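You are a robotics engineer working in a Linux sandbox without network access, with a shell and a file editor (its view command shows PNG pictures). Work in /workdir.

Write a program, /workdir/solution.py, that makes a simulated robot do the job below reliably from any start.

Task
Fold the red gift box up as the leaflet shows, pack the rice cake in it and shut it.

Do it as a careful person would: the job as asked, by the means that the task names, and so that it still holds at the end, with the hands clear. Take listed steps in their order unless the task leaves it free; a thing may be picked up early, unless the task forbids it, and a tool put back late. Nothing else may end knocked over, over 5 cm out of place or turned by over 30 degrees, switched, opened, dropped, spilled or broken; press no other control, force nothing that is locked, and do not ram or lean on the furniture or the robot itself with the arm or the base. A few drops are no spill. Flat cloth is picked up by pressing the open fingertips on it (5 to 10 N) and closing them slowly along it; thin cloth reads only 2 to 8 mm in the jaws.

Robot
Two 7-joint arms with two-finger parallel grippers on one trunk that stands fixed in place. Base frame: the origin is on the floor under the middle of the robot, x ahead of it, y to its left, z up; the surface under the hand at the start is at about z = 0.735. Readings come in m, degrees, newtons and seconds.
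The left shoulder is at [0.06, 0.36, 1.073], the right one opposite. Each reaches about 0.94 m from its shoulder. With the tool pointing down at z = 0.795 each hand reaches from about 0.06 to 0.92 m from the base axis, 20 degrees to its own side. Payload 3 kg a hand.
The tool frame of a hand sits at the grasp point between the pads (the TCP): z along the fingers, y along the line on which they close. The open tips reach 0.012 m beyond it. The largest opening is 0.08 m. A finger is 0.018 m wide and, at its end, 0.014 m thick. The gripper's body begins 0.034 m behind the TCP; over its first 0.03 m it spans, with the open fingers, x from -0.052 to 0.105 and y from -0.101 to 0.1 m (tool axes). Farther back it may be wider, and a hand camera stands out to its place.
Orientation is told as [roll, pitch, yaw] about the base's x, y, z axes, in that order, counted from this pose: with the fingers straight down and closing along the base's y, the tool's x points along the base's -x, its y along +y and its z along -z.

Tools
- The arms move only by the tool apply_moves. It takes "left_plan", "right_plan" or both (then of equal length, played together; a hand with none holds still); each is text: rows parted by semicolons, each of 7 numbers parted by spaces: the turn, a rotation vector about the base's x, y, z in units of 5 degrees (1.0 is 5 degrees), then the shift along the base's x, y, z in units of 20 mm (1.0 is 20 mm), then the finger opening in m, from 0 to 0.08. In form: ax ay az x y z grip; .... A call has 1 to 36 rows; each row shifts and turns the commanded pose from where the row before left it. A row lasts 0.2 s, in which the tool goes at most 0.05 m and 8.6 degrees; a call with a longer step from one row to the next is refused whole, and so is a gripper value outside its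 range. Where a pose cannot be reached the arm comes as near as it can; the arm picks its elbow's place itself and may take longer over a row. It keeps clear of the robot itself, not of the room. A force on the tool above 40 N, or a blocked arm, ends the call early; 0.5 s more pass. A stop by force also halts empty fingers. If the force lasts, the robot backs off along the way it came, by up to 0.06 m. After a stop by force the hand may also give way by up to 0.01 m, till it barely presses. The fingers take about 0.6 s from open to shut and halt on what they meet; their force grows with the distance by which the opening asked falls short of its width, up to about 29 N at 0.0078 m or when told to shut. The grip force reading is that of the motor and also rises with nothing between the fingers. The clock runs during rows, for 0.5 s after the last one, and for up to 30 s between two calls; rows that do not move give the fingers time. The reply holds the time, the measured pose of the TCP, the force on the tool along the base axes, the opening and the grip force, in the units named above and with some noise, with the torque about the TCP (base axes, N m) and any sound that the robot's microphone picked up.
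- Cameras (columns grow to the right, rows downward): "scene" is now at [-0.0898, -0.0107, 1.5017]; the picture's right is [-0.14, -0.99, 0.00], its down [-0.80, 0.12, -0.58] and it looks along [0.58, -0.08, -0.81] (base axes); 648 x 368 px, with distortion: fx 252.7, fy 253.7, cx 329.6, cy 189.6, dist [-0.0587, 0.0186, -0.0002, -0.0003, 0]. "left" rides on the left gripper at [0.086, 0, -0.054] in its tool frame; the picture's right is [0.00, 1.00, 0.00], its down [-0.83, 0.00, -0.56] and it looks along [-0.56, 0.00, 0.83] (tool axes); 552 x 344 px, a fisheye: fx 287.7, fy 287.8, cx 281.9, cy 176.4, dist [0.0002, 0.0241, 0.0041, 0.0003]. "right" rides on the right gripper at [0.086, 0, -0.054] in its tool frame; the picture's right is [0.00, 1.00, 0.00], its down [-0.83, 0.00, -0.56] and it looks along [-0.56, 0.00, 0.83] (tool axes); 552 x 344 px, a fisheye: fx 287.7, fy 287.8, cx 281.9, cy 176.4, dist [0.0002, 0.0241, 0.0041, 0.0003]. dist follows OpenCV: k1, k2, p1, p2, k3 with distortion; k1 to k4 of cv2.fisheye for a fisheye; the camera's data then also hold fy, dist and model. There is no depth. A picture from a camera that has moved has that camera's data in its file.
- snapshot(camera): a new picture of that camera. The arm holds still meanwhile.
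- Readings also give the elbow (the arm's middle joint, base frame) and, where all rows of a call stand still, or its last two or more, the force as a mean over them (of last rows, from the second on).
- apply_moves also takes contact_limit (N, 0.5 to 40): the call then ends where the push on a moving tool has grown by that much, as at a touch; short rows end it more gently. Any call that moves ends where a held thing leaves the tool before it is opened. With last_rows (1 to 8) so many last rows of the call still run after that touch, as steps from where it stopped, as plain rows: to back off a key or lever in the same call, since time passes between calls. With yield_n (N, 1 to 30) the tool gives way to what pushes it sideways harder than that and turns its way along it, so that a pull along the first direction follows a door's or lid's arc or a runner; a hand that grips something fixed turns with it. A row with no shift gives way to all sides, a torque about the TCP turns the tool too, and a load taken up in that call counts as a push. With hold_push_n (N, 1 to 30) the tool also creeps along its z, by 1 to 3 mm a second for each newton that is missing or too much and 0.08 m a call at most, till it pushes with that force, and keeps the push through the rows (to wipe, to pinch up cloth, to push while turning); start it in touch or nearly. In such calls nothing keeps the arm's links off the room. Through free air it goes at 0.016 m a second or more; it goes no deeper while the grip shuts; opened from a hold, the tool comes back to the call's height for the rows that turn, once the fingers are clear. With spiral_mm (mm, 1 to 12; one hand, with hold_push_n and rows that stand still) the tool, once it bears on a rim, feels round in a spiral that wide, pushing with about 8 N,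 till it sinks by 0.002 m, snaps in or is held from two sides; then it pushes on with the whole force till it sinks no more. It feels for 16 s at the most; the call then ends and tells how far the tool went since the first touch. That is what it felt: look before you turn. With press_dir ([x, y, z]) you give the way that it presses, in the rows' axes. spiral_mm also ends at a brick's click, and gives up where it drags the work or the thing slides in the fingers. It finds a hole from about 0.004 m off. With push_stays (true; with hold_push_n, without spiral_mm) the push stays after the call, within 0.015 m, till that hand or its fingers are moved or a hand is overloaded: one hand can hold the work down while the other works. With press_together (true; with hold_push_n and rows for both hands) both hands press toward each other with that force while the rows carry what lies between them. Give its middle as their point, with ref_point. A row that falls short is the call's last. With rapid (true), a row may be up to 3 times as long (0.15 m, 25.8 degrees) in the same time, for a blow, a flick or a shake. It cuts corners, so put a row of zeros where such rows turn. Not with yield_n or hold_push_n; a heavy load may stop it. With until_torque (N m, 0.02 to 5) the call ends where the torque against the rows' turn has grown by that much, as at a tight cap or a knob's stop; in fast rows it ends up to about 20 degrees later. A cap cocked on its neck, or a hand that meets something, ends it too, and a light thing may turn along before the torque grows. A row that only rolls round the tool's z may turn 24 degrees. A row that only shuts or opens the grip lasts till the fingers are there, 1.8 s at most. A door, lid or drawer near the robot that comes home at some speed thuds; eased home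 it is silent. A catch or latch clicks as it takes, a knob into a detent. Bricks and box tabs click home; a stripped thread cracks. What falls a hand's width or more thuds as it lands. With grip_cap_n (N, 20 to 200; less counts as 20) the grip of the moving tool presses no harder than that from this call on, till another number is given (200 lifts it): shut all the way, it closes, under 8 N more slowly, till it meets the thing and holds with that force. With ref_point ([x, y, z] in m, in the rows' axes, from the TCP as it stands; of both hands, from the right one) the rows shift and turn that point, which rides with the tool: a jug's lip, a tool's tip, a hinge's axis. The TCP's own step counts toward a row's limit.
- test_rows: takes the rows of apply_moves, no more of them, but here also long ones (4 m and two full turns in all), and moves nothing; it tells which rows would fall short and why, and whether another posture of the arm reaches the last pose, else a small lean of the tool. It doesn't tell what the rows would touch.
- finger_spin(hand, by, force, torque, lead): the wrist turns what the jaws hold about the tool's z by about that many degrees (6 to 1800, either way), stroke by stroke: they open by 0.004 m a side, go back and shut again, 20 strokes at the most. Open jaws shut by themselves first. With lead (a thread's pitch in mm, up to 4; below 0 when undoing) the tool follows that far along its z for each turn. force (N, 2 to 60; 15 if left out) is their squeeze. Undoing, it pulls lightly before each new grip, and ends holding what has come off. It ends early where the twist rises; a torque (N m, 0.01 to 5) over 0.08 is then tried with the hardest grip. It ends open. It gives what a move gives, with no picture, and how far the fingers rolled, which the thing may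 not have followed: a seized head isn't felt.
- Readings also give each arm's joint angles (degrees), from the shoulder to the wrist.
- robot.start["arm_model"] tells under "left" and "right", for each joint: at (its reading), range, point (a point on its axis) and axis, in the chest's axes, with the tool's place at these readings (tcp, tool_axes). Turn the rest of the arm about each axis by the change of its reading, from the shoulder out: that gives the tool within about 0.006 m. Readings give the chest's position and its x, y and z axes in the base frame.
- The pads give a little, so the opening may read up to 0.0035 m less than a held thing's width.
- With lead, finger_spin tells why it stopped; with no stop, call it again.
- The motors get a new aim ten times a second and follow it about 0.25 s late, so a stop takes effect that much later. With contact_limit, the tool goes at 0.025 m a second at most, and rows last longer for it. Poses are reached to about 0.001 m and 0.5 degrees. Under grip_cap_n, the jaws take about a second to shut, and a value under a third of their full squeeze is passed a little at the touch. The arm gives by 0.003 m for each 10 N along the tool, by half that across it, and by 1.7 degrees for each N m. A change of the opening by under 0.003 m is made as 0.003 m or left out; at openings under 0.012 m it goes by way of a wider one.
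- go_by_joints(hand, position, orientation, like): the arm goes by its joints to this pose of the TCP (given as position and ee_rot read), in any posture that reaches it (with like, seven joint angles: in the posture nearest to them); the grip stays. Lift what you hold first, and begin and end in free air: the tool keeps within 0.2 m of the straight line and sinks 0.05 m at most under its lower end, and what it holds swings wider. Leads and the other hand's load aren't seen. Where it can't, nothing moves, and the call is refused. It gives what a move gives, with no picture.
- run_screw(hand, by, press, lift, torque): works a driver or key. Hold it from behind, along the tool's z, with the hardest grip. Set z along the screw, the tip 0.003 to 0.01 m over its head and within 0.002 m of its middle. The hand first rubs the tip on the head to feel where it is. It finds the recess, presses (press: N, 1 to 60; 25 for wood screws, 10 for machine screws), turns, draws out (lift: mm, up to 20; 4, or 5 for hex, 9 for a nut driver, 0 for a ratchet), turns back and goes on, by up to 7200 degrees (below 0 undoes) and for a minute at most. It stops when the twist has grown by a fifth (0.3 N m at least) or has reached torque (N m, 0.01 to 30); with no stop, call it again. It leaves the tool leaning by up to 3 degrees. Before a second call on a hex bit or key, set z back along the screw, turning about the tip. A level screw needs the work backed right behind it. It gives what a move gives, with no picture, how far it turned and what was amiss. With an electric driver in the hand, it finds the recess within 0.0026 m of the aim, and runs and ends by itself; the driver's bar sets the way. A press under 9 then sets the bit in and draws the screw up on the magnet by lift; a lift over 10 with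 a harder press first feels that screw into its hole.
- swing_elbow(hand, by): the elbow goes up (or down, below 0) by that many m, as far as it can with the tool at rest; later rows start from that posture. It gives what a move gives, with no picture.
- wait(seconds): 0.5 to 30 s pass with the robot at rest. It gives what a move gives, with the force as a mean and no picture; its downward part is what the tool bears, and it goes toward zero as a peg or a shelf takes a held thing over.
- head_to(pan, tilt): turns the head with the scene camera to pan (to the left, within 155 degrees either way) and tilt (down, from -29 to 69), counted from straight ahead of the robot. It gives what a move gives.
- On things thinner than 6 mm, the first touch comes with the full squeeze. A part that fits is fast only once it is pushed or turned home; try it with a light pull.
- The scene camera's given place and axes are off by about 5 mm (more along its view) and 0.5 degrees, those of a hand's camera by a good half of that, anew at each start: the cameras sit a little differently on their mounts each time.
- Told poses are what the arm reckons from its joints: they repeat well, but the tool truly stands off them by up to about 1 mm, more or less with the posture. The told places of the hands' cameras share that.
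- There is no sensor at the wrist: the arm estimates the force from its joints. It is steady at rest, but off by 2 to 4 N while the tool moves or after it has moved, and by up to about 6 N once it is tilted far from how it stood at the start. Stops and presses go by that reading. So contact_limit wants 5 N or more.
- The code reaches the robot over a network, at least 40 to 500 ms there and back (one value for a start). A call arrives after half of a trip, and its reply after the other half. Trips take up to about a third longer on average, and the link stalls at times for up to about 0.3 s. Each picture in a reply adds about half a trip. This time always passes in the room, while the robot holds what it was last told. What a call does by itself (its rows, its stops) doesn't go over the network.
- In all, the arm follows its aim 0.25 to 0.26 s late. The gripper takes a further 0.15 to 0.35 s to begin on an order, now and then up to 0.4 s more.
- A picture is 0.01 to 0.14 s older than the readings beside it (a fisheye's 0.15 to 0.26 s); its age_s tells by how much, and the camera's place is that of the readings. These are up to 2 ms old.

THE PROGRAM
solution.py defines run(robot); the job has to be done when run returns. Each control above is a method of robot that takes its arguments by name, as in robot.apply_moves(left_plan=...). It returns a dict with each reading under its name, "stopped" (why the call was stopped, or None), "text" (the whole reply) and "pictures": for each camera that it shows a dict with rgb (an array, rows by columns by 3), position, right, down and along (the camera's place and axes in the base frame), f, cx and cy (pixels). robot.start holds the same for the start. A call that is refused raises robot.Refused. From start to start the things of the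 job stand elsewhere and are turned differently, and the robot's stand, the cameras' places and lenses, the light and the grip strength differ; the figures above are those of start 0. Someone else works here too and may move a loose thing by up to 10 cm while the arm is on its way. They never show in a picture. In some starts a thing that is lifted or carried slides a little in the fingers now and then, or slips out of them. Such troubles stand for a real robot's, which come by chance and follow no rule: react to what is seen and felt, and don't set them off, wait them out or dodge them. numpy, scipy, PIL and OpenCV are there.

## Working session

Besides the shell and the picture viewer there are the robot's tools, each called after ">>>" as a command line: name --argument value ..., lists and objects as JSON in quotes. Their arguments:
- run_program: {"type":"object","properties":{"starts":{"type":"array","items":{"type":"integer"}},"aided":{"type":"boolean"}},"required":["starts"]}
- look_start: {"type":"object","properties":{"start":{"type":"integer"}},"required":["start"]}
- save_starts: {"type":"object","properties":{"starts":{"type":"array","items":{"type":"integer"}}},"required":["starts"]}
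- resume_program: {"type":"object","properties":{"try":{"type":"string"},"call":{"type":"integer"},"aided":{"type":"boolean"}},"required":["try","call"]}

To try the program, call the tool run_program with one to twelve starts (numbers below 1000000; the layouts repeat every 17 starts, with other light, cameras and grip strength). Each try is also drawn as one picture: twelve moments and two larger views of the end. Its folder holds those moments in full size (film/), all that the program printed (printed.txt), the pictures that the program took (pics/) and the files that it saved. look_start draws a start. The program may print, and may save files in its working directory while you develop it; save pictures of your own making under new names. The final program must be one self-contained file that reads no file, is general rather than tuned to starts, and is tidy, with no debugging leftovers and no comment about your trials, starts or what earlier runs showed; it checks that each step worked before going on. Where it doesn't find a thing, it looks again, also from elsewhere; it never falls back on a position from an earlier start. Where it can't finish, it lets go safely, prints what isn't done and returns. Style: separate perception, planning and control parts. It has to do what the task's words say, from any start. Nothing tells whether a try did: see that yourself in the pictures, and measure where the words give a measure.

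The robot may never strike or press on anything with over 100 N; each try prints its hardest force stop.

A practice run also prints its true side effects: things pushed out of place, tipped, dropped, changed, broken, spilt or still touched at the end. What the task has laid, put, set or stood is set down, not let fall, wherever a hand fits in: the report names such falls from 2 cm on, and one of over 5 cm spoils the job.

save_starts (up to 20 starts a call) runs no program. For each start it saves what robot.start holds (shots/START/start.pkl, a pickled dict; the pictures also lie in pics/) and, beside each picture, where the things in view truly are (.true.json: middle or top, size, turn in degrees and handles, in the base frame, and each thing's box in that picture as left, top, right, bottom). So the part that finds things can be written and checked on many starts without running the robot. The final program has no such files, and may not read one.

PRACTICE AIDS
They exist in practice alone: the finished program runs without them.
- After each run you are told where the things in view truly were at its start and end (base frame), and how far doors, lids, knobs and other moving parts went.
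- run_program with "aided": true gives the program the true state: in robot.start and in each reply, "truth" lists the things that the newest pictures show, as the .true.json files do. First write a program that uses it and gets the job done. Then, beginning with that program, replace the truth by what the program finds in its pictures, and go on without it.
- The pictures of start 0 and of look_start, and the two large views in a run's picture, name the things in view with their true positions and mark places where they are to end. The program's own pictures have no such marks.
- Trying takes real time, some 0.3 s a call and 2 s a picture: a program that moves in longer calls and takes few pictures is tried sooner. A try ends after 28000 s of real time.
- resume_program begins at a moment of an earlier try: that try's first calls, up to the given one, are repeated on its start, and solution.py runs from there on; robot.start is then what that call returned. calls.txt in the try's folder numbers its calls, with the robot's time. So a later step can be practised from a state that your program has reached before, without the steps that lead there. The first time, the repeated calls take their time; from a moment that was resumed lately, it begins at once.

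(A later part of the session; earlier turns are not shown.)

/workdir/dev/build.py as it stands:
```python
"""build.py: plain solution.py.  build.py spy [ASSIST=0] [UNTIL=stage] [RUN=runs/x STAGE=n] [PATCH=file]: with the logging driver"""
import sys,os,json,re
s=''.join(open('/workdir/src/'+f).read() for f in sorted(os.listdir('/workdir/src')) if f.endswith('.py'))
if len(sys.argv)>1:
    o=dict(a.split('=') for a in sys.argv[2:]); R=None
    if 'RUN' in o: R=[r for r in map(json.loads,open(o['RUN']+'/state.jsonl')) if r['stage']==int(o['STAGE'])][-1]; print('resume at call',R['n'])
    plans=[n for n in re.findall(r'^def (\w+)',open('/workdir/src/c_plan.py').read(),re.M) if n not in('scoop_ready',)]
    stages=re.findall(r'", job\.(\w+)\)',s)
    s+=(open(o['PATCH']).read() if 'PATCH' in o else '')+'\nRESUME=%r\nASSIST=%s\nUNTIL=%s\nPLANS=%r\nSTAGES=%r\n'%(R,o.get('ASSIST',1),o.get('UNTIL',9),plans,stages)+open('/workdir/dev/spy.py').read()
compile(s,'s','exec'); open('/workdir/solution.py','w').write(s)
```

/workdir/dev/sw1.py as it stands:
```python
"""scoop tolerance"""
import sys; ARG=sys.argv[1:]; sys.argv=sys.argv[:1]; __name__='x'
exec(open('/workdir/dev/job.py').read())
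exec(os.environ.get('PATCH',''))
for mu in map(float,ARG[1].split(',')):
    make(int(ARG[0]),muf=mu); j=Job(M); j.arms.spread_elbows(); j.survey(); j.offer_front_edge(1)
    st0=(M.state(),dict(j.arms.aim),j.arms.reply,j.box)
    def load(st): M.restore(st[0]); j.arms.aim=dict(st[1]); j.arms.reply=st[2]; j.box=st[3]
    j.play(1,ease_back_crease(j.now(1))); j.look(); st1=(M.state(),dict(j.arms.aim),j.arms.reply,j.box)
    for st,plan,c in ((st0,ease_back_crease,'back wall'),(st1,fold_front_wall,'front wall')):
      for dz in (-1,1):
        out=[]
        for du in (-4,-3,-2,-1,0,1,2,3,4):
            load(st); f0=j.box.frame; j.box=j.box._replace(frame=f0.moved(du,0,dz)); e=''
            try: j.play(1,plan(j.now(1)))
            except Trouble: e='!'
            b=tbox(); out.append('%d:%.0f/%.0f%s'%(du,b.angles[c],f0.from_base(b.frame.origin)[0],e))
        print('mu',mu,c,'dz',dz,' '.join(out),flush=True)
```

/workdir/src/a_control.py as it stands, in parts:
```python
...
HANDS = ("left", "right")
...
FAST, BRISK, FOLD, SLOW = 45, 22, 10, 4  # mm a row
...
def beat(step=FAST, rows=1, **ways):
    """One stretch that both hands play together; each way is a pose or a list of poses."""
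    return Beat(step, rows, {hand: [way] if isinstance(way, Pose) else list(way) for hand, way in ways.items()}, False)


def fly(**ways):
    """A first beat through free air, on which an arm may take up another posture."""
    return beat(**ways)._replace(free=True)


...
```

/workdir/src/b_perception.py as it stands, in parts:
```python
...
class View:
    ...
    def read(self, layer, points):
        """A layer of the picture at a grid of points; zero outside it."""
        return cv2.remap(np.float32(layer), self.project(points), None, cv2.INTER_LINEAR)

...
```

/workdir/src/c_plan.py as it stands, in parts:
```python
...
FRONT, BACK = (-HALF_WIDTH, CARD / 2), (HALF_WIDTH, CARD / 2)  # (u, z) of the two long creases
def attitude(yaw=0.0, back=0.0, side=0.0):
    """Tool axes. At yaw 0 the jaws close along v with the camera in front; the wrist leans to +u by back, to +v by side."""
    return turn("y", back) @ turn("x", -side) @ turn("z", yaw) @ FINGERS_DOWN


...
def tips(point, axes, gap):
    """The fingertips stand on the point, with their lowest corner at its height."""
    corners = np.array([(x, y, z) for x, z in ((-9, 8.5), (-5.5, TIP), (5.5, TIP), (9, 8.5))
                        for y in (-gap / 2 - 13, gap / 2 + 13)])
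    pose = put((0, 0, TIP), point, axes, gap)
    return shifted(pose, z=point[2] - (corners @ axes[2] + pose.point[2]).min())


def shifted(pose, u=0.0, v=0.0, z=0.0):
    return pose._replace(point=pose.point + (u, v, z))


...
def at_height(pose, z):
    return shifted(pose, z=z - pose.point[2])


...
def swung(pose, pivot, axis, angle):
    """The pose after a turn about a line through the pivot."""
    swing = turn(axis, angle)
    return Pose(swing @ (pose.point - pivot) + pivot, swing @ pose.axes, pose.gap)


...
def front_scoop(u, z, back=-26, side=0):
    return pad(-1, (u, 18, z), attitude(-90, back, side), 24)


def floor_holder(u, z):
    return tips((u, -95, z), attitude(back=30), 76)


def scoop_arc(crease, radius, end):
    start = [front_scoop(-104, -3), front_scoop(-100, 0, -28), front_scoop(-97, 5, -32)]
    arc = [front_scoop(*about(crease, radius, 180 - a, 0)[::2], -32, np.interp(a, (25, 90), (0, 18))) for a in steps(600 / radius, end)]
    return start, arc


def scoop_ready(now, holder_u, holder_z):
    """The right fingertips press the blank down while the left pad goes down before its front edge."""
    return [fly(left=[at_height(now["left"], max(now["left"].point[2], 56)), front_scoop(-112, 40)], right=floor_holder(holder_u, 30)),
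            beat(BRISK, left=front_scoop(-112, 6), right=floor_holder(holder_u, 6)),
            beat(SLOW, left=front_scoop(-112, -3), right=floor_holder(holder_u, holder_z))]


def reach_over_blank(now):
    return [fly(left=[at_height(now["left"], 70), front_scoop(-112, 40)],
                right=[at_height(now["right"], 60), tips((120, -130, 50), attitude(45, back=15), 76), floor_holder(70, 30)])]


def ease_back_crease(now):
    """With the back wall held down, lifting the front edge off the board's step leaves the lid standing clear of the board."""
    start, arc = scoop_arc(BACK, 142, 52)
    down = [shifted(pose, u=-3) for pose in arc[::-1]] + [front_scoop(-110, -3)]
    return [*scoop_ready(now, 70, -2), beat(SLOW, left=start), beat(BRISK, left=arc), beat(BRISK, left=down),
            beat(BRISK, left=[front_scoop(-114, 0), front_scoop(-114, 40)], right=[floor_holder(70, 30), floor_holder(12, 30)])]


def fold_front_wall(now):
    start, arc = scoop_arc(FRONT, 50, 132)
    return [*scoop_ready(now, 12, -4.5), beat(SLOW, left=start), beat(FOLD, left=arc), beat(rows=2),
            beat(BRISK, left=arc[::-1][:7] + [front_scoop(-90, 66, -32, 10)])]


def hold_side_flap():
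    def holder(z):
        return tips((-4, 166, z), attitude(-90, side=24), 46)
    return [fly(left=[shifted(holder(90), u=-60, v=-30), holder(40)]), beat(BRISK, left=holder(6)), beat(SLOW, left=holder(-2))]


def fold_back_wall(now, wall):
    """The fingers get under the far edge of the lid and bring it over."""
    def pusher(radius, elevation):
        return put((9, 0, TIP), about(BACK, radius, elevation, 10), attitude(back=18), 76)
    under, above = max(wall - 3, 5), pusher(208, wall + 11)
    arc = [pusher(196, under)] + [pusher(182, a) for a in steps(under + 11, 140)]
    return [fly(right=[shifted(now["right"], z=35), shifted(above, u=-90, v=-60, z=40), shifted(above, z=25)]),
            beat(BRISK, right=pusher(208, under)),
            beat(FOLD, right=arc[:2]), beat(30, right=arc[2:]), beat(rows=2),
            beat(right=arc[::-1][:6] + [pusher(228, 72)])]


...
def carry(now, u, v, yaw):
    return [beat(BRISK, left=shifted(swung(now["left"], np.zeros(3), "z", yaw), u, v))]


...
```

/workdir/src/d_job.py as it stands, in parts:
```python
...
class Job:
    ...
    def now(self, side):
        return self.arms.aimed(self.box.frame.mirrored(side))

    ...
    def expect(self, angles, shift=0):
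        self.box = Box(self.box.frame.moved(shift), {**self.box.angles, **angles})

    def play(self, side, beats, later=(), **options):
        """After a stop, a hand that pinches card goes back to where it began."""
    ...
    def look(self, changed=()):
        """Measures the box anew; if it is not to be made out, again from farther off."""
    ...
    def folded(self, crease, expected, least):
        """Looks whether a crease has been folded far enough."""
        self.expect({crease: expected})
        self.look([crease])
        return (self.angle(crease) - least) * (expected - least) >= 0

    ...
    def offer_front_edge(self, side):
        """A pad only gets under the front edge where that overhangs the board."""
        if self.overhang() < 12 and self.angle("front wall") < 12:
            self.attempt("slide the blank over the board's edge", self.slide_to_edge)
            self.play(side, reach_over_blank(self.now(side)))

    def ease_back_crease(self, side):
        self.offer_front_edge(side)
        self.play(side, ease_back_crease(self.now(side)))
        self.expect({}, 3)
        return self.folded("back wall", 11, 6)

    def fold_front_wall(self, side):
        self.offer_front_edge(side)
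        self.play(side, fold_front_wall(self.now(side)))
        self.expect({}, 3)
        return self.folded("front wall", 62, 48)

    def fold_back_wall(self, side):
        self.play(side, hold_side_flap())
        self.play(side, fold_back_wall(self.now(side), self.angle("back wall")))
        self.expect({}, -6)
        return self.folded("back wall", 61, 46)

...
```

```bash
cd /workdir && python3 - <<'E'
P='src/c_plan.py'; s=open(P).read()
i,j=s.index('def scoop_ready'),s.index('def hold_side_flap')
s=s[:i]+'''def reach_over_blank(now):
    return [fly(left=[at_height(now["left"], 70), front_scoop(-112, 40)],
                right=[at_height(now["right"], 60), tips((120, -130, 50), attitude(45, back=15), 76), floor_holder(70, 30)])]


def press_blank(now, u, z):
    return [fly(right=[at_height(now["right"], max(now["right"].point[2], 36)), floor_holder(u, 22)]),
            beat(BRISK, right=floor_holder(u, 6)), beat(SLOW, right=floor_holder(u, z))]


def scoop_front_edge(now, start):
    return [fly(left=[at_height(now["left"], max(now["left"].point[2], 56)), front_scoop(-112, 40)]), beat(BRISK, left=front_scoop(-112, 6)),
            beat(SLOW, left=[front_scoop(-112, -3), *start])]


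def ease_back_crease(now):
    """With the back wall held down, lifting the front edge off the board's step leaves the lid standing clear of the board."""
    start, arc = scoop_arc(BACK, 142, 52)
    down = [shifted(pose, u=-3) for pose in arc[::-1]] + [front_scoop(-110, -3)]
    return [*scoop_front_edge(now, start), beat(BRISK, left=arc), beat(BRISK, left=down)]


def leave_front_edge():
    return [beat(BRISK, left=[front_scoop(-130, -2), front_scoop(-130, 50)])]


def fold_front_wall(now):
    start, arc = scoop_arc(FRONT, 50, 132)
    return [*scoop_front_edge(now, start), beat(FOLD, left=arc), beat(rows=2), beat(BRISK, left=arc[::-1][:7] + [front_scoop(-90, 66, -32, 10)])]


'''+s[j:]
open(P,'w').write(s)
J='src/d_job.py'; s=open(J).read()
i,j=s.index('    def ease_back_crease'),s.index('    def fold_back_wall')
s=s[:i]+'''    def ease_back_crease(self, side):
        self.offer_front_edge(side)
        self.play(side, press_blank(self.now(side), 70, -2))
        self.play(side, ease_back_crease(self.now(side)))
        self.play(side, press_blank(self.now(side), 12, -4.5) + leave_front_edge())
        self.expect({}, 4)
        return self.folded("back wall", 11, 6)

    def fold_front_wall(self, side):
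        self.offer_front_edge(side)
        if self.now(side)["right"].point[2] > 25:
            self.play(side, press_blank(self.now(side), 12, -4.5))
        self.play(side, fold_front_wall(self.now(side)))
        self.expect({}, 2)
        return self.folded("front wall", 62, 48)

'''+s[j:]
open(J,'w').write(s)
E
sed -i "s/ if n not in('scoop_ready',)/ if n not in('scoop_front_edge',)/" dev/build.py
python3 - <<'E'
s=open('/workdir/dev/sw1.py').read()
s=s.replace("j.offer_front_edge(1)","j.offer_front_edge(1); j.play(1,press_blank(j.now(1),70,-2))").replace("j.play(1,ease_back_crease(j.now(1))); j.look();","j.ease_back_crease(1);").replace("(-4,-3,-2,-1,0,1,2,3,4)","(-5,-3,-1,1,3,5)")
open('/workdir/dev/sw1.py','w').write(s)
E
export OMP_NUM_THREADS=1 OPENBLAS_NUM_THREADS=1; (python3 dev/sw1.py 2 0.7,1.4 > /tmp/a.txt 2>&1 & NOISE=1 python3 dev/job.py -v 7 > /tmp/b.txt 2>&1; wait); cat /tmp/a.txt; grep -A16 slide_forward /tmp/b.txt | cut -c1-170; tail -1 /tmp/b.txt
```

```text
mu 0.7 back wall dz -1 -5:3/2 -3:3/2 -1:3/2 1:3/3 3:3/4 5:3/5
mu 0.7 back wall dz 1 -5:4/2 -3:4/3 -1:4/3 1:4/3 3:4/4 5:4/5
mu 0.7 front wall dz -1 -5:-0/1! -3:65/3 -1:66/3 1:67/4 3:67/5 5:67/6
mu 0.7 front wall dz 1 -5:0/1 -3:4/2 -1:65/4 1:66/4 3:66/5 5:66/7
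mu 1.4 back wall dz -1 -5:3/2 -3:3/2 -1:3/2 1:3/3 3:3/3 5:3/4
mu 1.4 back wall dz 1 -5:4/1 -3:4/2 -1:4/2 1:4/3 3:4/4 5:4/4
mu 1.4 front wall dz -1 -5:63/4 -3:65/3 -1:66/3 1:67/4 3:67/5 5:68/6
mu 1.4 front wall dz 1 -5:10/2 -3:64/4 -1:65/3 1:66/4 3:66/5 5:67/6
slide_forward t=40 d[-43.  -0.] y-1.0 |  | Ltip-/board=7 Rtip+/board=7
      look: off [ 2. -0.] -1 
reach_over_blank~ t=44 d[0. 0.] y-0.0 |  | 
press_blank~ t=46 d[ 0. -0.] y0.0 |  | B/Ltip-=10 Ltip+/lbe=6
scoop_front_edge+ease_back_crease~ t=51 d[ 3. -1.] y0.9 | F=-3 B=3 | B/Ltip-=11 F/Rtip+=10 Ltip+/lbe=9
press_blank+leave_front_edge~ t=54 d[-3. -1.] y0.7 | F=0 B=20 | B/Ltip-=6 Ltip+/lo=12 Ltip-/floor=13
      look: off [-5.  0.] 2 B=20(11)
scoop_front_edge+fold_front_wall~ t=60 d[ 4. -0.] y1.4 | F=66 | F/Rtip+=11 Ltip+/lo=14 Ltip-/floor=13
      look: off [1. 0.] 1 F=66(62)
hold_side_flap~ t=64 d[-0. -0.] y0.0 |  | Ltip+/lo=12 Ltip-/floor=13 Rtip+/ri=8 Rtip-/ri=8
fold_back_wall~ t=73 d[-14.  -0.] y3.6 | B=62 Lid=4 | Ltip+/lo=6 Ltip-/T=11 Ltip-/floor=6 Rtip+/ri=9 Rtip-/ri=10
      look: off [-9.  0.] 3 Lid=4(-0)
take_front_wall~ t=77 d[-0.  0.] y0.2 |  | F/Rtip+=32 F/Rtip-=32 HSl=1 Rtip+/ri=8 Rtip-/ri=8
carry~ t=80 d[ 62. 100.] y-54.6 |  | !Lcam/Rl7=4 F/Rtip+=32 F/Rtip-=35
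      look: off [-0.  1.] 0 
let_go_front~ t=83 d[-0. -0.] y-0.0 |  | !Lcam/Rl7=1 F/Rtip+=32 F/Rtip-=32
      look: off [-1.  0.] -0 
== 7 t=335 [549. -37.] F=86 B=87 Lid=87 T=90 ['carry~:!Lcam/Rl7=4', 'let_go_front~:!Lcam/Rl7=1', 'take_front_wall:!q7l=1']
```

```bash
cd /workdir && python3 - <<'E'
P='src/c_plan.py'; s=open(P).read()
s=s.replace('''    return [beat(BRISK, left=shifted(swung(now["left"], np.zeros(3), "z", yaw), u, v))]''','''    """The free hand goes along, which keeps it out of the way and the box in its sight."""
    return [beat(BRISK, **{hand: shifted(swung(now[hand], np.zeros(3), "z", yaw), u, v) for hand in HANDS})]''')
open(P,'w').write(s)
E
export OMP_NUM_THREADS=1 OPENBLAS_NUM_THREADS=1; time (NOISE=1 SEED=5 python3 dev/job.py 7 0 2 4 6 > /tmp/a.txt 2>&1 & NOISE=1 SEED=5 python3 dev/job.py 9 11 13 14 16 > /tmp/b.txt 2>&1; wait); cut -c1-230 /tmp/a.txt /tmp/b.txt | grep -v "^The box"; python3 dev/build.py spy
```

```text
== 7 t=334 [545. -44.] F=86 B=87 Lid=88 T=90 []
== 0 t=341 [ 459. -152.] F=86 B=87 Lid=87 T=90 []
== 2 t=320 [ 441. -162.] F=86 B=87 Lid=91 T=88 []
== 4 t=314 [ 460. -240.] F=86 B=87 Lid=90 T=88 ['fold_ear:!Lblack/Rbody=10']
== 6 t=316 [ 452. -202.] F=86 B=87 Lid=90 T=88 ['take_wings+wings_in+crease_lid:B/cake=3']
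== 9 t=310 [ 464. -155.] F=86 B=87 Lid=89 T=88 []
== 11 t=311 [ 463. -161.] F=86 B=87 Lid=89 T=89 ['fold_ear:!Lblack/Rbody=10']
== 13 t=312 [ 463. -185.] F=86 B=87 Lid=87 T=90 []
== 14 t=316 [ 435. -154.] F=86 B=87 Lid=87 T=90 []
== 16 t=315 [ 463. -161.] F=86 B=87 Lid=87 T=90 ['lift_cake:Ltip+/core=15 Ltip-/core=15']
real	3m29.025s
user	6m49.886s
sys	0m0.181s
```

>>> run_program --starts '[0,2,4,6,7,9,10,11,12,13,14,15]' --aided true

```text
start 0: the program ran to its end; ended at 104 s after 61 calls; force stops 4, the hardest at 43 N; side effects: none; picture: runs/036_start0/film.png
truly, at the start (base frame, m): red gift box middle [0.386, -0.192, 0.745], turned -89.0 degrees; rice cake middle [0.488, 0.082, 0.765], turned -3.0 degrees; red gift box inside top [0.39, -0.192, 0.747], turned -89.0 degrees; red gift box right inner wall middle [0.389, -0.384, 0.745], turned to -0.0 degrees (shut 90.0, open 0.0); red gift box right wall top middle [0.389, -0.352, 0.745], turned to -0.0 degrees (shut 90.0, open 0.0); red gift box right back ear middle [0.462, -0.305, 0.745], turned to 0.0 degrees (shut 90.0, open 0.0); red gift box right outer wall middle [0.388, -0.32, 0.745], turned to 0.0 degrees (shut 90.0, open 0.0); red gift box right lid wing middle [0.538, -0.297, 0.745], turned to 0.0 degrees (shut 90.0, open 0.0); red gift box right front ear middle [0.314, -0.308, 0.745], turned to -0.0 degrees (shut 90.0, open 0.0); red gift box back wall middle [0.462, -0.19, 0.745], turned to -0.0 degrees (shut 90.0, open 0.0); gift box leaflet middle [0.749, -0.185, 0.877], turned -89.0 degrees; red gift box lid middle [0.536, -0.189, 0.745], turned to -0.0 degrees (shut 90.0, open 0.0); red gift box left lid wing middle [0.534, -0.08, 0.745], turned to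 0.0 degrees (shut 90.0, open 0.0); gift box work board middle [0.571, -0.188, 0.739], turned -89.0 degrees; red gift box tuck flap middle [0.607, -0.187, 0.745], turned to -0.0 degrees (shut 90.0, open 0.0); red gift box front wall middle [0.31, -0.193, 0.745], turned to 0.0 degrees (shut 90.0, open 0.0)
truly, at the end (base frame, m): red gift box middle [0.343, -0.196, 0.756], turned -91.0 degrees; rice cake middle [0.591, 0.155, 0.756], turned 1.0 degrees; red gift box inside top [0.347, -0.196, 0.756], turned -91.0 degrees; red gift box right back ear middle [0.415, -0.313, 0.746], turned to -0.1 degrees (shut 90.0, open 0.0); red gift box right outer wall middle [0.341, -0.324, 0.756], turned to -0.0 degrees (shut 90.0, open 0.0); red gift box right wall top middle [0.341, -0.357, 0.756], turned to 0.2 degrees (shut 90.0, open 0.0); red gift box right lid wing middle [0.49, -0.307, 0.746], turned to 0.0 degrees (shut 90.0, open 0.0); red gift box back wall middle [0.418, -0.198, 0.746], turned to 12.5 degrees (shut 90.0, open 0.0); red gift box right front ear middle [0.269, -0.31, 0.772], turned to 0.0 degrees (shut 90.0, open 0.0); red gift box right inner wall middle [0.34, -0.389, 0.756], turned to 0.0 degrees (shut 90.0, open 0.0); red gift box front wall middle [0.269, -0.195, 0.772], turned to 0.3 degrees (shut 90.0, open 0.0); red gift box lid middle [0.493, -0.199, 0.746], turned to -0.1 degrees (shut 90.0, open 0.0); red gift box left front ear middle [0.273, -0.08, 0.772], turned to 0.0 degrees (shut 90.0, open 0.0); red gift box tuck flap middle [0.563, -0.2, 0.746], turned to 0.0 degrees (shut 90.0, open 0.0); gift box work board middle [0.571, -0.188, 0.739], turned -89.0 degrees; red gift box left back ear middle [0.418, -0.083, 0.746], turned to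 0.0 degrees (shut 90.0, open 0.0)
truly, parts that move: red gift box right inner wall turns from 90 (shut) to 0 (open) degrees: -0 at the start, -0 to -0 on the way, 0 at the end; red gift box right wall top turns from 90 (shut) to 0 (open) degrees: -0 at the start, -0 to 0.2 on the way, 0.2 at the end; red gift box right back ear turns from 90 (shut) to 0 (open) degrees: 0 at the start, -0.1 to 0 on the way, -0.1 at the end; red gift box right outer wall turns from 90 (shut) to 0 (open) degrees: 0 at the start, 0 to 2.1 on the way, -0 at the end; red gift box right lid wing turns from 90 (shut) to 0 (open) degrees: 0 at the start, 0 to 0 on the way, 0 at the end; red gift box right front ear turns from 90 (shut) to 0 (open) degrees: -0 at the start, -0 to -0 on the way, 0 at the end; red gift box back wall turns from 90 (shut) to 0 (open) degrees: -0 at the start, -0 to 12.5 on the way, 12.5 at the end; red gift box lid turns from 90 (shut) to 0 (open) degrees: -0 at the start, -0.1 to 0.4 on the way, -0.1 at the end
Trying to slide the blank over the board's edge: a hand fell short.
Trying to ease the back crease: a hand fell short.
Trying to ease the back crease: stopped in row 8 (right hand): the force on the tool passed its limit at 43 N (the readings are from after the stop); the commanded pose is now the measured one.
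Trying to ease the back crease: stopped in row 4 (right hand): the force on the tool passed its limit at 42 N (the readings are from after the stop); the commanded pose is now the measured one.
Stopped: could not ease the back crease. Not done: front and back wall, ears and outer walls, inner walls, opening the lid, packing the rice cake, lid wings and tuck flap, shutting the lid.

start 2: the program ran to its end; ended at 431 s after 200 calls; force stops 2, the hardest at 40 N; side effects: none; picture: runs/036_start2/film.png
truly, at the start (base frame, m): red gift box middle [0.37, -0.021, 0.745], turned -90.0 degrees; rice cake middle [0.546, 0.253, 0.765], turned -139.0 degrees; red gift box inside top [0.374, -0.021, 0.747], turned -90.0 degrees; red gift box right lid wing middle [0.52, -0.128, 0.745], turned to 0.0 degrees (shut 90.0, open 0.0); red gift box right back ear middle [0.445, -0.135, 0.745], turned to 0.0 degrees (shut 90.0, open 0.0); gift box leaflet middle [0.734, -0.019, 0.877], turned -90.0 degrees; red gift box lid middle [0.521, -0.02, 0.745], turned to -0.0 degrees (shut 90.0, open 0.0); red gift box left lid wing middle [0.52, 0.088, 0.745], turned to 0.0 degrees (shut 90.0, open 0.0); red gift box tuck flap middle [0.591, -0.02, 0.745], turned to -0.0 degrees (shut 90.0, open 0.0); gift box work board middle [0.555, -0.02, 0.739], turned -90.0 degrees; red gift box left inner wall middle [0.369, 0.172, 0.745], turned to -0.0 degrees (shut 90.0, open 0.0); red gift box left back ear middle [0.444, 0.095, 0.745], turned to 0.0 degrees (shut 90.0, open 0.0); red gift box back wall middle [0.446, -0.02, 0.745], turned to -0.0 degrees (shut 90.0, open 0.0); red gift box right outer wall middle [0.37, -0.149, 0.745], turned to 0.0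 degrees (shut 90.0, open 0.0); red gift box left wall top middle [0.37, 0.14, 0.745], turned to -0.0 degrees (shut 90.0, open 0.0); red gift box right wall top middle [0.371, -0.181, 0.745], turned to -0.0 degrees (shut 90.0, open 0.0)
truly, at the end (base frame, m): red gift box left wall top middle [0.449, -0.063, 0.805], turned to 88.5 degrees (shut 90.0, open 0.0); red gift box right wall top middle [0.443, -0.253, 0.805], turned to 86.9 degrees (shut 90.0, open 0.0); red gift box left outer wall middle [0.449, -0.06, 0.775], turned to 89.5 degrees (shut 90.0, open 0.0); red gift box right outer wall middle [0.443, -0.257, 0.775], turned to 89.5 degrees (shut 90.0, open 0.0); red gift box left inner wall middle [0.449, -0.067, 0.776], turned to 90.8 degrees (shut 90.0, open 0.0); red gift box right inner wall middle [0.443, -0.25, 0.776], turned to 92.4 degrees (shut 90.0, open 0.0); gift box work board middle [0.555, -0.02, 0.739], turned -90.0 degrees; red gift box lid middle [0.447, -0.158, 0.803], turned to 91.4 degrees (shut 90.0, open 0.0); red gift box front wall middle [0.399, -0.157, 0.775], turned to 89.4 degrees (shut 90.0, open 0.0); gift box leaflet middle [0.734, -0.019, 0.877], turned -90.0 degrees
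truly, parts that move: red gift box right lid wing turns from 90 (shut) to 0 (open) degrees: 0 at the start, -0.6 to 113.4 on the way, 88.9 at the end; red gift box right back ear turns from 90 (shut) to 0 (open) degrees: 0 at the start, -0.1 to 90 on the way, 89.4 at the end; red gift box lid turns from 90 (shut) to 0 (open) degrees: -0 at the start, -51.3 to 91.5 on the way, 91.4 at the end; red gift box left lid wing turns from 90 (shut) to 0 (open) degrees: 0 at the start, 0 to 109.9 on the way, 88.9 at the end; red gift box tuck flap turns from 90 (shut) to 0 (open) degrees: -0 at the start, -1.5 to 102.9 on the way, 88.1 at the end; red gift box left inner wall turns from 90 (shut) to 0 (open) degrees: -0 at the start, -0 to 109.3 on the way, 90.8 at the end; red gift box left back ear turns from 90 (shut) to 0 (open) degrees: 0 at the start, 0 to 92.5 on the way, 89.4 at the end; red gift box back wall turns from 90 (shut) to 0 (open) degrees: -0 at the start, -0 to 91.3 on the way, 90.3 at the end
The box is folded, packed and shut.

start 4: the program ran to its end; ended at 408 s after 200 calls; force stops 1, the hardest at 40 N; side effects: none; picture: runs/036_start4/film.png
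truly, at the start (base frame, m): red gift box middle [0.376, -0.14, 0.745], turned -86.0 degrees; rice cake middle [0.486, 0.136, 0.765], turned -11.0 degrees; red gift box inside top [0.38, -0.14, 0.747], turned -86.0 degrees; red gift box right inner wall middle [0.387, -0.333, 0.745], turned to -0.0 degrees (shut 90.0, open 0.0); red gift box right back ear middle [0.457, -0.25, 0.745], turned to 0.0 degrees (shut 90.0, open 0.0); red gift box right lid wing middle [0.532, -0.239, 0.745], turned to 0.0 degrees (shut 90.0, open 0.0); red gift box right wall top middle [0.385, -0.301, 0.745], turned to -0.0 degrees (shut 90.0, open 0.0); red gift box right outer wall middle [0.383, -0.268, 0.745], turned to 0.0 degrees (shut 90.0, open 0.0); gift box leaflet middle [0.739, -0.118, 0.877], turned -86.0 degrees; red gift box left lid wing middle [0.519, -0.023, 0.745], turned to 0.0 degrees (shut 90.0, open 0.0); red gift box right front ear middle [0.308, -0.26, 0.745], turned to -0.0 degrees (shut 90.0, open 0.0); red gift box lid middle [0.526, -0.131, 0.745], turned to -0.0 degrees (shut 90.0, open 0.0); red gift box back wall middle [0.452, -0.136, 0.745], turned to -0.0 degrees (shut 90.0, open 0.0); gift box work board middle [0.56, -0.129, 0.739], turned -86.0 degrees; red gift box tuck flap middle [0.596, -0.127, 0.745], turned to -0.0 degrees (shut 90.0, open 0.0); red gift box left back ear middle [0.443, -0.021, 0.745], turned to 0.0 degrees (shut 90.0, open 0.0)
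truly, at the end (base frame, m): red gift box left wall top middle [0.468, -0.155, 0.804], turned to 89.2 degrees (shut 90.0, open 0.0); red gift box right wall top middle [0.469, -0.346, 0.805], turned to 88.6 degrees (shut 90.0, open 0.0); red gift box left outer wall middle [0.468, -0.152, 0.775], turned to 89.5 degrees (shut 90.0, open 0.0); red gift box right outer wall middle [0.469, -0.349, 0.775], turned to 89.5 degrees (shut 90.0, open 0.0); red gift box left lid wing middle [0.471, -0.163, 0.782], turned to 88.9 degrees (shut 90.0, open 0.0); red gift box right lid wing middle [0.472, -0.338, 0.782], turned to 88.9 degrees (shut 90.0, open 0.0); gift box work board middle [0.561, -0.129, 0.739], turned -86.0 degrees; red gift box lid middle [0.47, -0.25, 0.804], turned to 91.2 degrees (shut 90.0, open 0.0); red gift box tuck flap middle [0.425, -0.251, 0.777], turned to 88.3 degrees (shut 90.0, open 0.0); red gift box front wall middle [0.422, -0.251, 0.775], turned to 89.5 degrees (shut 90.0, open 0.0); gift box leaflet middle [0.739, -0.118, 0.877], turned -86.0 degrees
truly, parts that move: red gift box right inner wall turns from 90 (shut) to 0 (open) degrees: -0 at the start, -0 to 109.4 on the way, 90.7 at the end; red gift box right back ear turns from 90 (shut) to 0 (open) degrees: 0 at the start, -0.2 to 90 on the way, 89.4 at the end; red gift box right lid wing turns from 90 (shut) to 0 (open) degrees: 0 at the start, -0.5 to 104.9 on the way, 88.9 at the end; red gift box right wall top turns from 90 (shut) to 0 (open) degrees: -0 at the start, -0 to 92.5 on the way, 88.6 at the end; red gift box right outer wall turns from 90 (shut) to 0 (open) degrees: 0 at the start, 0 to 90.4 on the way, 89.5 at the end; red gift box left lid wing turns from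 90 (shut) to 0 (open) degrees: 0 at the start, 0 to 116.7 on the way, 88.9 at the end; red gift box right front ear turns from 90 (shut) to 0 (open) degrees: -0 at the start, -0 to 90 on the way, 89.4 at the end; red gift box lid turns from 90 (shut) to 0 (open) degrees: -0 at the start, -51.8 to 91.2 on the way, 91.2 at the end
The box is folded, packed and shut.

start 6: the program ran to its end; ended at 365 s after 206 calls; force stops 2, the hardest at 58 N; side effects: none; picture: runs/036_start6/film.png
truly, at the start (base frame, m): red gift box middle [0.434, -0.14, 0.745], turned -91.0 degrees; rice cake middle [0.545, 0.095, 0.765], turned 59.0 degrees; red gift box inside top [0.438, -0.14, 0.747], turned -91.0 degrees; red gift box left inner wall middle [0.439, 0.053, 0.745], turned to -0.0 degrees (shut 90.0, open 0.0); red gift box left wall top middle [0.438, 0.021, 0.745], turned to -0.0 degrees (shut 90.0, open 0.0); red gift box left back ear middle [0.511, -0.026, 0.745], turned to 0.0 degrees (shut 90.0, open 0.0); red gift box left outer wall middle [0.437, -0.012, 0.745], turned to 0.0 degrees (shut 90.0, open 0.0); red gift box right lid wing middle [0.581, -0.251, 0.745], turned to 0.0 degrees (shut 90.0, open 0.0); red gift box left lid wing middle [0.587, -0.035, 0.745], turned to 0.0 degrees (shut 90.0, open 0.0); red gift box right back ear middle [0.506, -0.256, 0.745], turned to 0.0 degrees (shut 90.0, open 0.0); gift box leaflet middle [0.798, -0.148, 0.877], turned -91.0 degrees; red gift box left front ear middle [0.362, -0.023, 0.745], turned to -0.0 degrees (shut 90.0, open 0.0); red gift box lid middle [0.585, -0.143, 0.745], turned to -0.0 degrees (shut 90.0, open 0.0); red gift box right wall top middle [0.43, -0.3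, 0.745], turned to -0.0 degrees (shut 90.0, open 0.0); red gift box right inner wall middle [0.429, -0.332, 0.745], turned to -0.0 degrees (shut 90.0, open 0.0); red gift box tuck flap middle [0.655, -0.145, 0.745], turned to -0.0 degrees (shut 90.0, open 0.0)
truly, at the end (base frame, m): red gift box left wall top middle [0.475, -0.104, 0.805], turned to 87.2 degrees (shut 90.0, open 0.0); red gift box right wall top middle [0.462, -0.294, 0.805], turned to 86.9 degrees (shut 90.0, open 0.0); red gift box left outer wall middle [0.475, -0.101, 0.775], turned to 89.5 degrees (shut 90.0, open 0.0); red gift box right outer wall middle [0.462, -0.298, 0.775], turned to 89.5 degrees (shut 90.0, open 0.0); red gift box left inner wall middle [0.475, -0.108, 0.776], turned to 92.1 degrees (shut 90.0, open 0.0); red gift box right inner wall middle [0.462, -0.29, 0.776], turned to 92.4 degrees (shut 90.0, open 0.0); red gift box lid middle [0.469, -0.199, 0.803], turned to 91.5 degrees (shut 90.0, open 0.0); red gift box tuck flap middle [0.425, -0.196, 0.775], turned to 88.1 degrees (shut 90.0, open 0.0); red gift box front wall middle [0.422, -0.196, 0.775], turned to 89.4 degrees (shut 90.0, open 0.0); gift box work board middle [0.619, -0.144, 0.739], turned -91.0 degrees; gift box leaflet middle [0.798, -0.148, 0.877], turned -91.0 degrees
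truly, parts that move: red gift box left inner wall turns from 90 (shut) to 0 (open) degrees: -0 at the start, -0 to 108.2 on the way, 92.1 at the end; red gift box left wall top turns from 90 (shut) to 0 (open) degrees: -0 at the start, -0.3 to 98.1 on the way, 87.2 at the end; red gift box left back ear turns from 90 (shut) to 0 (open) degrees: 0 at the start, 0 to 91.2 on the way, 89.4 at the end; red gift box left outer wall turns from 90 (shut) to 0 (open) degrees: 0 at the start, 0 to 90.5 on the way, 89.5 at the end; red gift box right lid wing turns from 90 (shut) to 0 (open) degrees: 0 at the start, -1.3 to 109.8 on the way, 88.9 at the end; red gift box left lid wing turns from 90 (shut) to 0 (open) degrees: 0 at the start, 0 to 112.1 on the way, 88.9 at the end; red gift box right back ear turns from 90 (shut) to 0 (open) degrees: 0 at the start, -0.3 to 90 on the way, 89.4 at the end; red gift box left front ear turns from 90 (shut) to 0 (open) degrees: -0 at the start, -0 to 90.4 on the way, 89.4 at the end
Trying to take hold of the box: stopped in row 5 (left hand): the force on the tool passed its limit at 55 N (the readings are from after the stop); the commanded pose is now the measured one.
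The box is folded, packed and shut.

start 7: the program ran to its end; ended at 106 s after 75 calls; force stops 1, the hardest at 41 N; side effects: none; picture: runs/036_start7/film.png
truly, at the start (base frame, m): red gift box middle [0.617, -0.108, 0.745], turned -43.0 degrees; rice cake middle [0.569, 0.121, 0.765], turned 51.0 degrees; red gift box inside top [0.62, -0.105, 0.747], turned -43.0 degrees; red gift box front wall middle [0.565, -0.163, 0.745], turned to 0.0 degrees (shut 90.0, open 0.0); red gift box right front ear middle [0.65, -0.241, 0.745], turned to -0.0 degrees (shut 90.0, open 0.0); red gift box left front ear middle [0.482, -0.083, 0.745], turned to -0.0 degrees (shut 90.0, open 0.0); red gift box left lid wing middle [0.641, 0.076, 0.745], turned to 0.0 degrees (shut 90.0, open 0.0); red gift box left back ear middle [0.584, 0.025, 0.745], turned to 0.0 degrees (shut 90.0, open 0.0); gift box leaflet middle [0.866, 0.158, 0.877], turned -43.0 degrees; red gift box right outer wall middle [0.71, -0.195, 0.745], turned to 0.0 degrees (shut 90.0, open 0.0); red gift box left inner wall middle [0.476, 0.024, 0.745], turned to -0.0 degrees (shut 90.0, open 0.0); red gift box left outer wall middle [0.524, -0.02, 0.745], turned to 0.0 degrees (shut 90.0, open 0.0); red gift box left wall top middle [0.5, 0.002, 0.745], turned to -0.0 degrees (shut 90.0, open 0.0); red gift box right wall top middle [0.734, -0.218, 0.745], turned to -0.0 degrees (shut 90.0, open 0.0); red gift box tuck flap middle [0.768, 0.054, 0.745], turned to -0.0 degrees (shut 90.0, open 0.0); red gift box right inner wall middle [0.758, -0.24, 0.745], turned to -0.0 degrees (shut 90.0, open 0.0)
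truly, at the end (base frame, m): red gift box middle [0.597, -0.144, 0.756], turned -42.0 degrees; rice cake middle [0.598, 0.369, 0.756], turned 47.0 degrees; red gift box inside top [0.6, -0.141, 0.757], turned -42.0 degrees; red gift box right inner wall middle [0.74, -0.273, 0.756], turned to 0.2 degrees (shut 90.0, open 0.0); red gift box right wall top middle [0.716, -0.252, 0.756], turned to -0.2 degrees (shut 90.0, open 0.0); red gift box right outer wall middle [0.692, -0.23, 0.756], turned to 0.0 degrees (shut 90.0, open 0.0); red gift box right front ear middle [0.648, -0.259, 0.793], turned to 0.0 degrees (shut 90.0, open 0.0); red gift box right back ear middle [0.732, -0.167, 0.746], turned to 0.0 degrees (shut 90.0, open 0.0); gift box leaflet middle [0.866, 0.157, 0.877], turned -43.0 degrees; red gift box right lid wing middle [0.777, -0.106, 0.746], turned to 0.0 degrees (shut 90.0, open 0.0); red gift box front wall middle [0.562, -0.183, 0.795], turned to 63.9 degrees (shut 90.0, open 0.0); red gift box tuck flap middle [0.745, 0.019, 0.746], turned to 0.0 degrees (shut 90.0, open 0.0); red gift box back wall middle [0.647, -0.088, 0.746], turned to 12.6 degrees (shut 90.0, open 0.0); gift box work board middle [0.744, 0.027, 0.739], turned -43.0 degrees; red gift box lid middle [0.697, -0.033, 0.746], turned to 0.1 degrees (shut 90.0, open 0.0); red gift box left lid wing middle [0.617, 0.039, 0.746], turned to 0.0 degrees (shut 90.0, open 0.0)
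truly, parts that move: red gift box front wall turns from 90 (shut) to 0 (open) degrees: 0 at the start, -0.9 to 64.2 on the way, 63.9 at the end; red gift box right front ear turns from 90 (shut) to 0 (open) degrees: -0 at the start, -0 to -0 on the way, 0 at the end; red gift box left front ear turns from 90 (shut) to 0 (open) degrees: -0 at the start, -0 to -0 on the way, 0 at the end; red gift box left lid wing turns from 90 (shut) to 0 (open) degrees: 0 at the start, 0 to 0 on the way, 0 at the end; red gift box left back ear turns from 90 (shut) to 0 (open) degrees: 0 at the start, 0 to 0 on the way, 0 at the end; red gift box right outer wall turns from 90 (shut) to 0 (open) degrees: 0 at the start, -0.2 to 0.6 on the way, 0 at the end; red gift box left inner wall turns from 90 (shut) to 0 (open) degrees: -0 at the start, -0 to -0 on the way, 0 at the end; red gift box left outer wall turns from 90 (shut) to 0 (open) degrees: 0 at the start, 0 to 0.9 on the way, -0 at the end
Trying to fold the back wall: a hand fell short.
Trying to fold the back wall: a hand fell short.
Trying to fold the back wall: a hand fell short.
Stopped: a hand fell short. Not done: front and back wall, ears and outer walls, inner walls, opening the lid, packing the rice cake, lid wings and tuck flap, shutting the lid.

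start 9: the program ran to its end; ended at 383 s after 202 calls; force stops 2, the hardest at 42 N; side effects: none; picture: runs/036_start9/film.png
truly, at the start (base frame, m): red gift box middle [0.431, -0.131, 0.745], turned -91.0 degrees; rice cake middle [0.556, 0.11, 0.765], turned 127.0 degrees; red gift box inside top [0.435, -0.131, 0.747], turned -91.0 degrees; red gift box right lid wing middle [0.579, -0.242, 0.745], turned to 0.0 degrees (shut 90.0, open 0.0); red gift box right back ear middle [0.504, -0.247, 0.745], turned to 0.0 degrees (shut 90.0, open 0.0); gift box leaflet middle [0.795, -0.137, 0.877], turned -91.0 degrees; red gift box right wall top middle [0.429, -0.292, 0.745], turned to -0.0 degrees (shut 90.0, open 0.0); red gift box right inner wall middle [0.428, -0.324, 0.745], turned to -0.0 degrees (shut 90.0, open 0.0); red gift box lid middle [0.582, -0.134, 0.745], turned to -0.0 degrees (shut 90.0, open 0.0); red gift box right outer wall middle [0.429, -0.259, 0.745], turned to 0.0 degrees (shut 90.0, open 0.0); red gift box tuck flap middle [0.653, -0.135, 0.745], turned to -0.0 degrees (shut 90.0, open 0.0); gift box work board middle [0.616, -0.134, 0.739], turned -91.0 degrees; red gift box back wall middle [0.507, -0.132, 0.745], turned to -0.0 degrees (shut 90.0, open 0.0); red gift box right front ear middle [0.355, -0.245, 0.745], turned to -0.0 degrees (shut 90.0, open 0.0); red gift box left lid wing middle [0.583, -0.025, 0.745], turned to 0.0 degrees (shut 90.0, open 0.0); red gift box left back ear middle [0.508, -0.017, 0.745], turned to 0.0 degrees (shut 90.0, open 0.0)
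truly, at the end (base frame, m): red gift box left wall top middle [0.458, -0.064, 0.805], turned to 85.8 degrees (shut 90.0, open 0.0); red gift box right wall top middle [0.46, -0.255, 0.805], turned to 85.5 degrees (shut 90.0, open 0.0); red gift box left outer wall middle [0.458, -0.061, 0.775], turned to 89.5 degrees (shut 90.0, open 0.0); red gift box right outer wall middle [0.46, -0.258, 0.775], turned to 89.5 degrees (shut 90.0, open 0.0); red gift box left inner wall middle [0.458, -0.068, 0.776], turned to 93.4 degrees (shut 90.0, open 0.0); red gift box right inner wall middle [0.46, -0.251, 0.776], turned to 93.7 degrees (shut 90.0, open 0.0); red gift box lid middle [0.46, -0.159, 0.803], turned to 91.4 degrees (shut 90.0, open 0.0); red gift box front wall middle [0.412, -0.16, 0.775], turned to 89.5 degrees (shut 90.0, open 0.0); gift box work board middle [0.617, -0.134, 0.739], turned -91.0 degrees; gift box leaflet middle [0.795, -0.137, 0.877], turned -91.0 degrees
truly, parts that move: red gift box right lid wing turns from 90 (shut) to 0 (open) degrees: 0 at the start, -0.9 to 109.1 on the way, 88.9 at the end; red gift box right back ear turns from 90 (shut) to 0 (open) degrees: 0 at the start, -0.2 to 90 on the way, 89.4 at the end; red gift box right wall top turns from 90 (shut) to 0 (open) degrees: -0 at the start, -0 to 92.6 on the way, 85.5 at the end; red gift box right inner wall turns from 90 (shut) to 0 (open) degrees: -0 at the start, -0 to 109.2 on the way, 93.7 at the end; red gift box lid turns from 90 (shut) to 0 (open) degrees: -0 at the start, -51.3 to 91.5 on the way, 91.4 at the end; red gift box right outer wall turns from 90 (shut) to 0 (open) degrees: 0 at the start, 0 to 90.4 on the way, 89.5 at the end; red gift box tuck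 flap turns from 90 (shut) to 0 (open) degrees: -0 at the start, -1.5 to 101.2 on the way, 88.1 at the end; red gift box back wall turns from 90 (shut) to 0 (open) degrees: -0 at the start, -0 to 98.5 on the way, 90.2 at the end
The box is folded, packed and shut.

start 10: the program ran to its end; ended at 486 s after 225 calls; force stops 0; side effects: none; picture: runs/036_start10/film.png
truly, at the start (base frame, m): red gift box middle [0.385, -0.126, 0.745], turned -89.0 degrees; rice cake middle [0.511, 0.109, 0.765], turned -166.0 degrees; red gift box inside top [0.389, -0.126, 0.747], turned -89.0 degrees; red gift box right back ear middle [0.462, -0.239, 0.745], turned to 0.0 degrees (shut 90.0, open 0.0); red gift box right lid wing middle [0.538, -0.23, 0.745], turned to 0.0 degrees (shut 90.0, open 0.0); red gift box right wall top middle [0.389, -0.287, 0.745], turned to -0.0 degrees (shut 90.0, open 0.0); red gift box right outer wall middle [0.388, -0.254, 0.745], turned to 0.0 degrees (shut 90.0, open 0.0); red gift box right inner wall middle [0.39, -0.319, 0.745], turned to -0.0 degrees (shut 90.0, open 0.0); red gift box back wall middle [0.461, -0.124, 0.745], turned to -0.0 degrees (shut 90.0, open 0.0); red gift box lid middle [0.535, -0.122, 0.745], turned to -0.0 degrees (shut 90.0, open 0.0); gift box work board middle [0.57, -0.121, 0.739], turned -89.0 degrees; red gift box right front ear middle [0.313, -0.243, 0.745], turned to -0.0 degrees (shut 90.0, open 0.0); red gift box tuck flap middle [0.606, -0.12, 0.745], turned to -0.0 degrees (shut 90.0, open 0.0); gift box leaflet middle [0.748, -0.117, 0.877], turned -89.0 degrees; red gift box front wall middle [0.309, -0.128, 0.745], turned to 0.0 degrees (shut 90.0, open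 0.0); red gift box left lid wing middle [0.532, -0.014, 0.745], turned to 0.0 degrees (shut 90.0, open 0.0)
truly, at the end (base frame, m): red gift box right wall top middle [0.465, -0.253, 0.805], turned to 86.2 degrees (shut 90.0, open 0.0); red gift box left wall top middle [0.487, -0.063, 0.805], turned to 85.3 degrees (shut 90.0, open 0.0); red gift box right outer wall middle [0.465, -0.256, 0.775], turned to 89.5 degrees (shut 90.0, open 0.0); red gift box left outer wall middle [0.487, -0.06, 0.775], turned to 89.5 degrees (shut 90.0, open 0.0); red gift box right inner wall middle [0.466, -0.249, 0.776], turned to 93.1 degrees (shut 90.0, open 0.0); red gift box left inner wall middle [0.486, -0.067, 0.776], turned to 94.0 degrees (shut 90.0, open 0.0); red gift box lid middle [0.477, -0.158, 0.803], turned to 91.5 degrees (shut 90.0, open 0.0); gift box work board middle [0.57, -0.121, 0.739], turned -88.0 degrees; red gift box front wall middle [0.43, -0.153, 0.775], turned to 90.2 degrees (shut 90.0, open 0.0); gift box leaflet middle [0.749, -0.117, 0.877], turned -88.0 degrees
truly, parts that move: red gift box right back ear turns from 90 (shut) to 0 (open) degrees: 0 at the start, -0.3 to 90 on the way, 89.4 at the end; red gift box right lid wing turns from 90 (shut) to 0 (open) degrees: 0 at the start, -0.6 to 104.6 on the way, 88.9 at the end; red gift box right wall top turns from 90 (shut) to 0 (open) degrees: -0 at the start, -0 to 92.3 on the way, 86.2 at the end; red gift box right outer wall turns from 90 (shut) to 0 (open) degrees: 0 at the start, 0 to 90.4 on the way, 89.5 at the end; red gift box right inner wall turns from 90 (shut) to 0 (open) degrees: -0 at the start, -0 to 106.4 on the way, 93.1 at the end; red gift box back wall turns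 from 90 (shut) to 0 (open) degrees: -0 at the start, -0 to 95.8 on the way, 90.3 at the end; red gift box lid turns from 90 (shut) to 0 (open) degrees: -0 at the start, -51.6 to 91.5 on the way, 91.5 at the end; red gift box right front ear turns from 90 (shut) to 0 (open) degrees: -0 at the start, -0 to 90 on the way, 89.4 at the end
Trying to shut the lid: it has not worked yet.
The box is folded, packed and shut.

start 11: the program ran to its end; ended at 459 s after 213 calls; force stops 5, the hardest at 59 N; side effects: none; picture: runs/036_start11/film.png
truly, at the start (base frame, m): red gift box middle [0.421, -0.139, 0.745], turned -89.0 degrees; rice cake middle [0.598, 0.118, 0.765], turned 64.0 degrees; red gift box inside top [0.425, -0.139, 0.747], turned -89.0 degrees; red gift box right back ear middle [0.497, -0.253, 0.745], turned to 0.0 degrees (shut 90.0, open 0.0); red gift box right lid wing middle [0.572, -0.246, 0.745], turned to 0.0 degrees (shut 90.0, open 0.0); red gift box right outer wall middle [0.422, -0.267, 0.745], turned to 0.0 degrees (shut 90.0, open 0.0); red gift box right wall top middle [0.423, -0.3, 0.745], turned to -0.0 degrees (shut 90.0, open 0.0); red gift box right inner wall middle [0.423, -0.332, 0.745], turned to -0.0 degrees (shut 90.0, open 0.0); red gift box back wall middle [0.497, -0.138, 0.745], turned to -0.0 degrees (shut 90.0, open 0.0); red gift box left lid wing middle [0.569, -0.029, 0.745], turned to 0.0 degrees (shut 90.0, open 0.0); red gift box lid middle [0.571, -0.137, 0.745], turned to -0.0 degrees (shut 90.0, open 0.0); red gift box right front ear middle [0.348, -0.255, 0.745], turned to -0.0 degrees (shut 90.0, open 0.0); red gift box left back ear middle [0.494, -0.023, 0.745],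 turned to 0.0 degrees (shut 90.0, open 0.0); gift box work board middle [0.606, -0.137, 0.739], turned -89.0 degrees; red gift box left inner wall middle [0.418, 0.053, 0.745], turned to -0.0 degrees (shut 90.0, open 0.0); red gift box tuck flap middle [0.642, -0.137, 0.745], turned to -0.0 degrees (shut 90.0, open 0.0)
truly, at the end (base frame, m): red gift box left wall top middle [0.464, -0.061, 0.805], turned to 86.8 degrees (shut 90.0, open 0.0); red gift box right wall top middle [0.465, -0.251, 0.805], turned to 84.3 degrees (shut 90.0, open 0.0); red gift box left outer wall middle [0.464, -0.058, 0.775], turned to 89.5 degrees (shut 90.0, open 0.0); red gift box right outer wall middle [0.465, -0.255, 0.775], turned to 89.5 degrees (shut 90.0, open 0.0); red gift box left inner wall middle [0.464, -0.065, 0.776], turned to 92.5 degrees (shut 90.0, open 0.0); red gift box right inner wall middle [0.465, -0.248, 0.776], turned to 95.0 degrees (shut 90.0, open 0.0); red gift box lid middle [0.466, -0.156, 0.803], turned to 91.4 degrees (shut 90.0, open 0.0); red gift box tuck flap middle [0.421, -0.156, 0.776], turned to 88.1 degrees (shut 90.0, open 0.0); red gift box front wall middle [0.418, -0.156, 0.775], turned to 89.6 degrees (shut 90.0, open 0.0); gift box work board middle [0.606, -0.137, 0.739], turned -89.0 degrees; gift box leaflet middle [0.785, -0.135, 0.877], turned -89.0 degrees
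truly, parts that move: red gift box right back ear turns from 90 (shut) to 0 (open) degrees: 0 at the start, -0.1 to 90 on the way, 89.4 at the end; red gift box right lid wing turns from 90 (shut) to 0 (open) degrees: 0 at the start, -1 to 113.6 on the way, 88.9 at the end; red gift box right outer wall turns from 90 (shut) to 0 (open) degrees: 0 at the start, 0 to 90.4 on the way, 89.5 at the end; red gift box right wall top turns from 90 (shut) to 0 (open) degrees: -0 at the start, -0 to 91.3 on the way, 84.3 at the end; red gift box right inner wall turns from 90 (shut) to 0 (open) degrees: -0 at the start, -0 to 108.7 on the way, 95 at the end; red gift box back wall turns from 90 (shut) to 0 (open) degrees: -0 at the start, -0 to 98.1 on the way, 89.8 at the end; red gift box left lid wing turns from 90 (shut) to 0 (open) degrees: 0 at the start, 0 to 113.6 on the way, 88.9 at the end; red gift box lid turns from 90 (shut) to 0 (open) degrees: -0 at the start, -51.7 to 91.4 on the way, 91.4 at the end
Trying to take hold of the box: stopped in row 5 (left hand): the force on the tool passed its limit at 42 N (the readings are from after the stop); the commanded pose is now the measured one.
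Trying to take hold of the box: stopped in row 5 (left hand): the force on the tool passed its limit at 56 N (the readings are from after the stop); the commanded pose is now the measured one.
The box is folded, packed and shut.

start 12: the program ran to its end; ended at 403 s after 213 calls; force stops 0; side effects: none; picture: runs/036_start12/film.png
truly, at the start (base frame, m): red gift box middle [0.437, -0.17, 0.745], turned -88.0 degrees; rice cake middle [0.479, 0.181, 0.756], turned -2.0 degrees; red gift box inside top [0.441, -0.17, 0.747], turned -88.0 degrees; red gift box right back ear middle [0.515, -0.282, 0.745], turned to 0.0 degrees (shut 90.0, open 0.0); red gift box right inner wall middle [0.443, -0.363, 0.745], turned to -0.0 degrees (shut 90.0, open 0.0); red gift box right wall top middle [0.442, -0.331, 0.745], turned to -0.0 degrees (shut 90.0, open 0.0); red gift box right outer wall middle [0.441, -0.298, 0.745], turned to 0.0 degrees (shut 90.0, open 0.0); red gift box right lid wing middle [0.59, -0.273, 0.745], turned to 0.0 degrees (shut 90.0, open 0.0); red gift box right front ear middle [0.366, -0.287, 0.745], turned to -0.0 degrees (shut 90.0, open 0.0); red gift box back wall middle [0.513, -0.167, 0.745], turned to -0.0 degrees (shut 90.0, open 0.0); red gift box lid middle [0.587, -0.165, 0.745], turned to -0.0 degrees (shut 90.0, open 0.0); gift box work board middle [0.622, -0.164, 0.739], turned -88.0 degrees; red gift box front wall middle [0.361, -0.173, 0.745], turned to 0.0 degrees (shut 90.0, open 0.0); red gift box tuck flap middle [0.658, -0.163, 0.745], turned to -0.0 degrees (shut 90.0, open 0.0); red gift box left lid wing middle [0.583, -0.057, 0.745], turned to 0.0 degrees (shut 90.0, open 0.0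); gift box leaflet middle [0.8, -0.158, 0.877], turned -88.0 degrees
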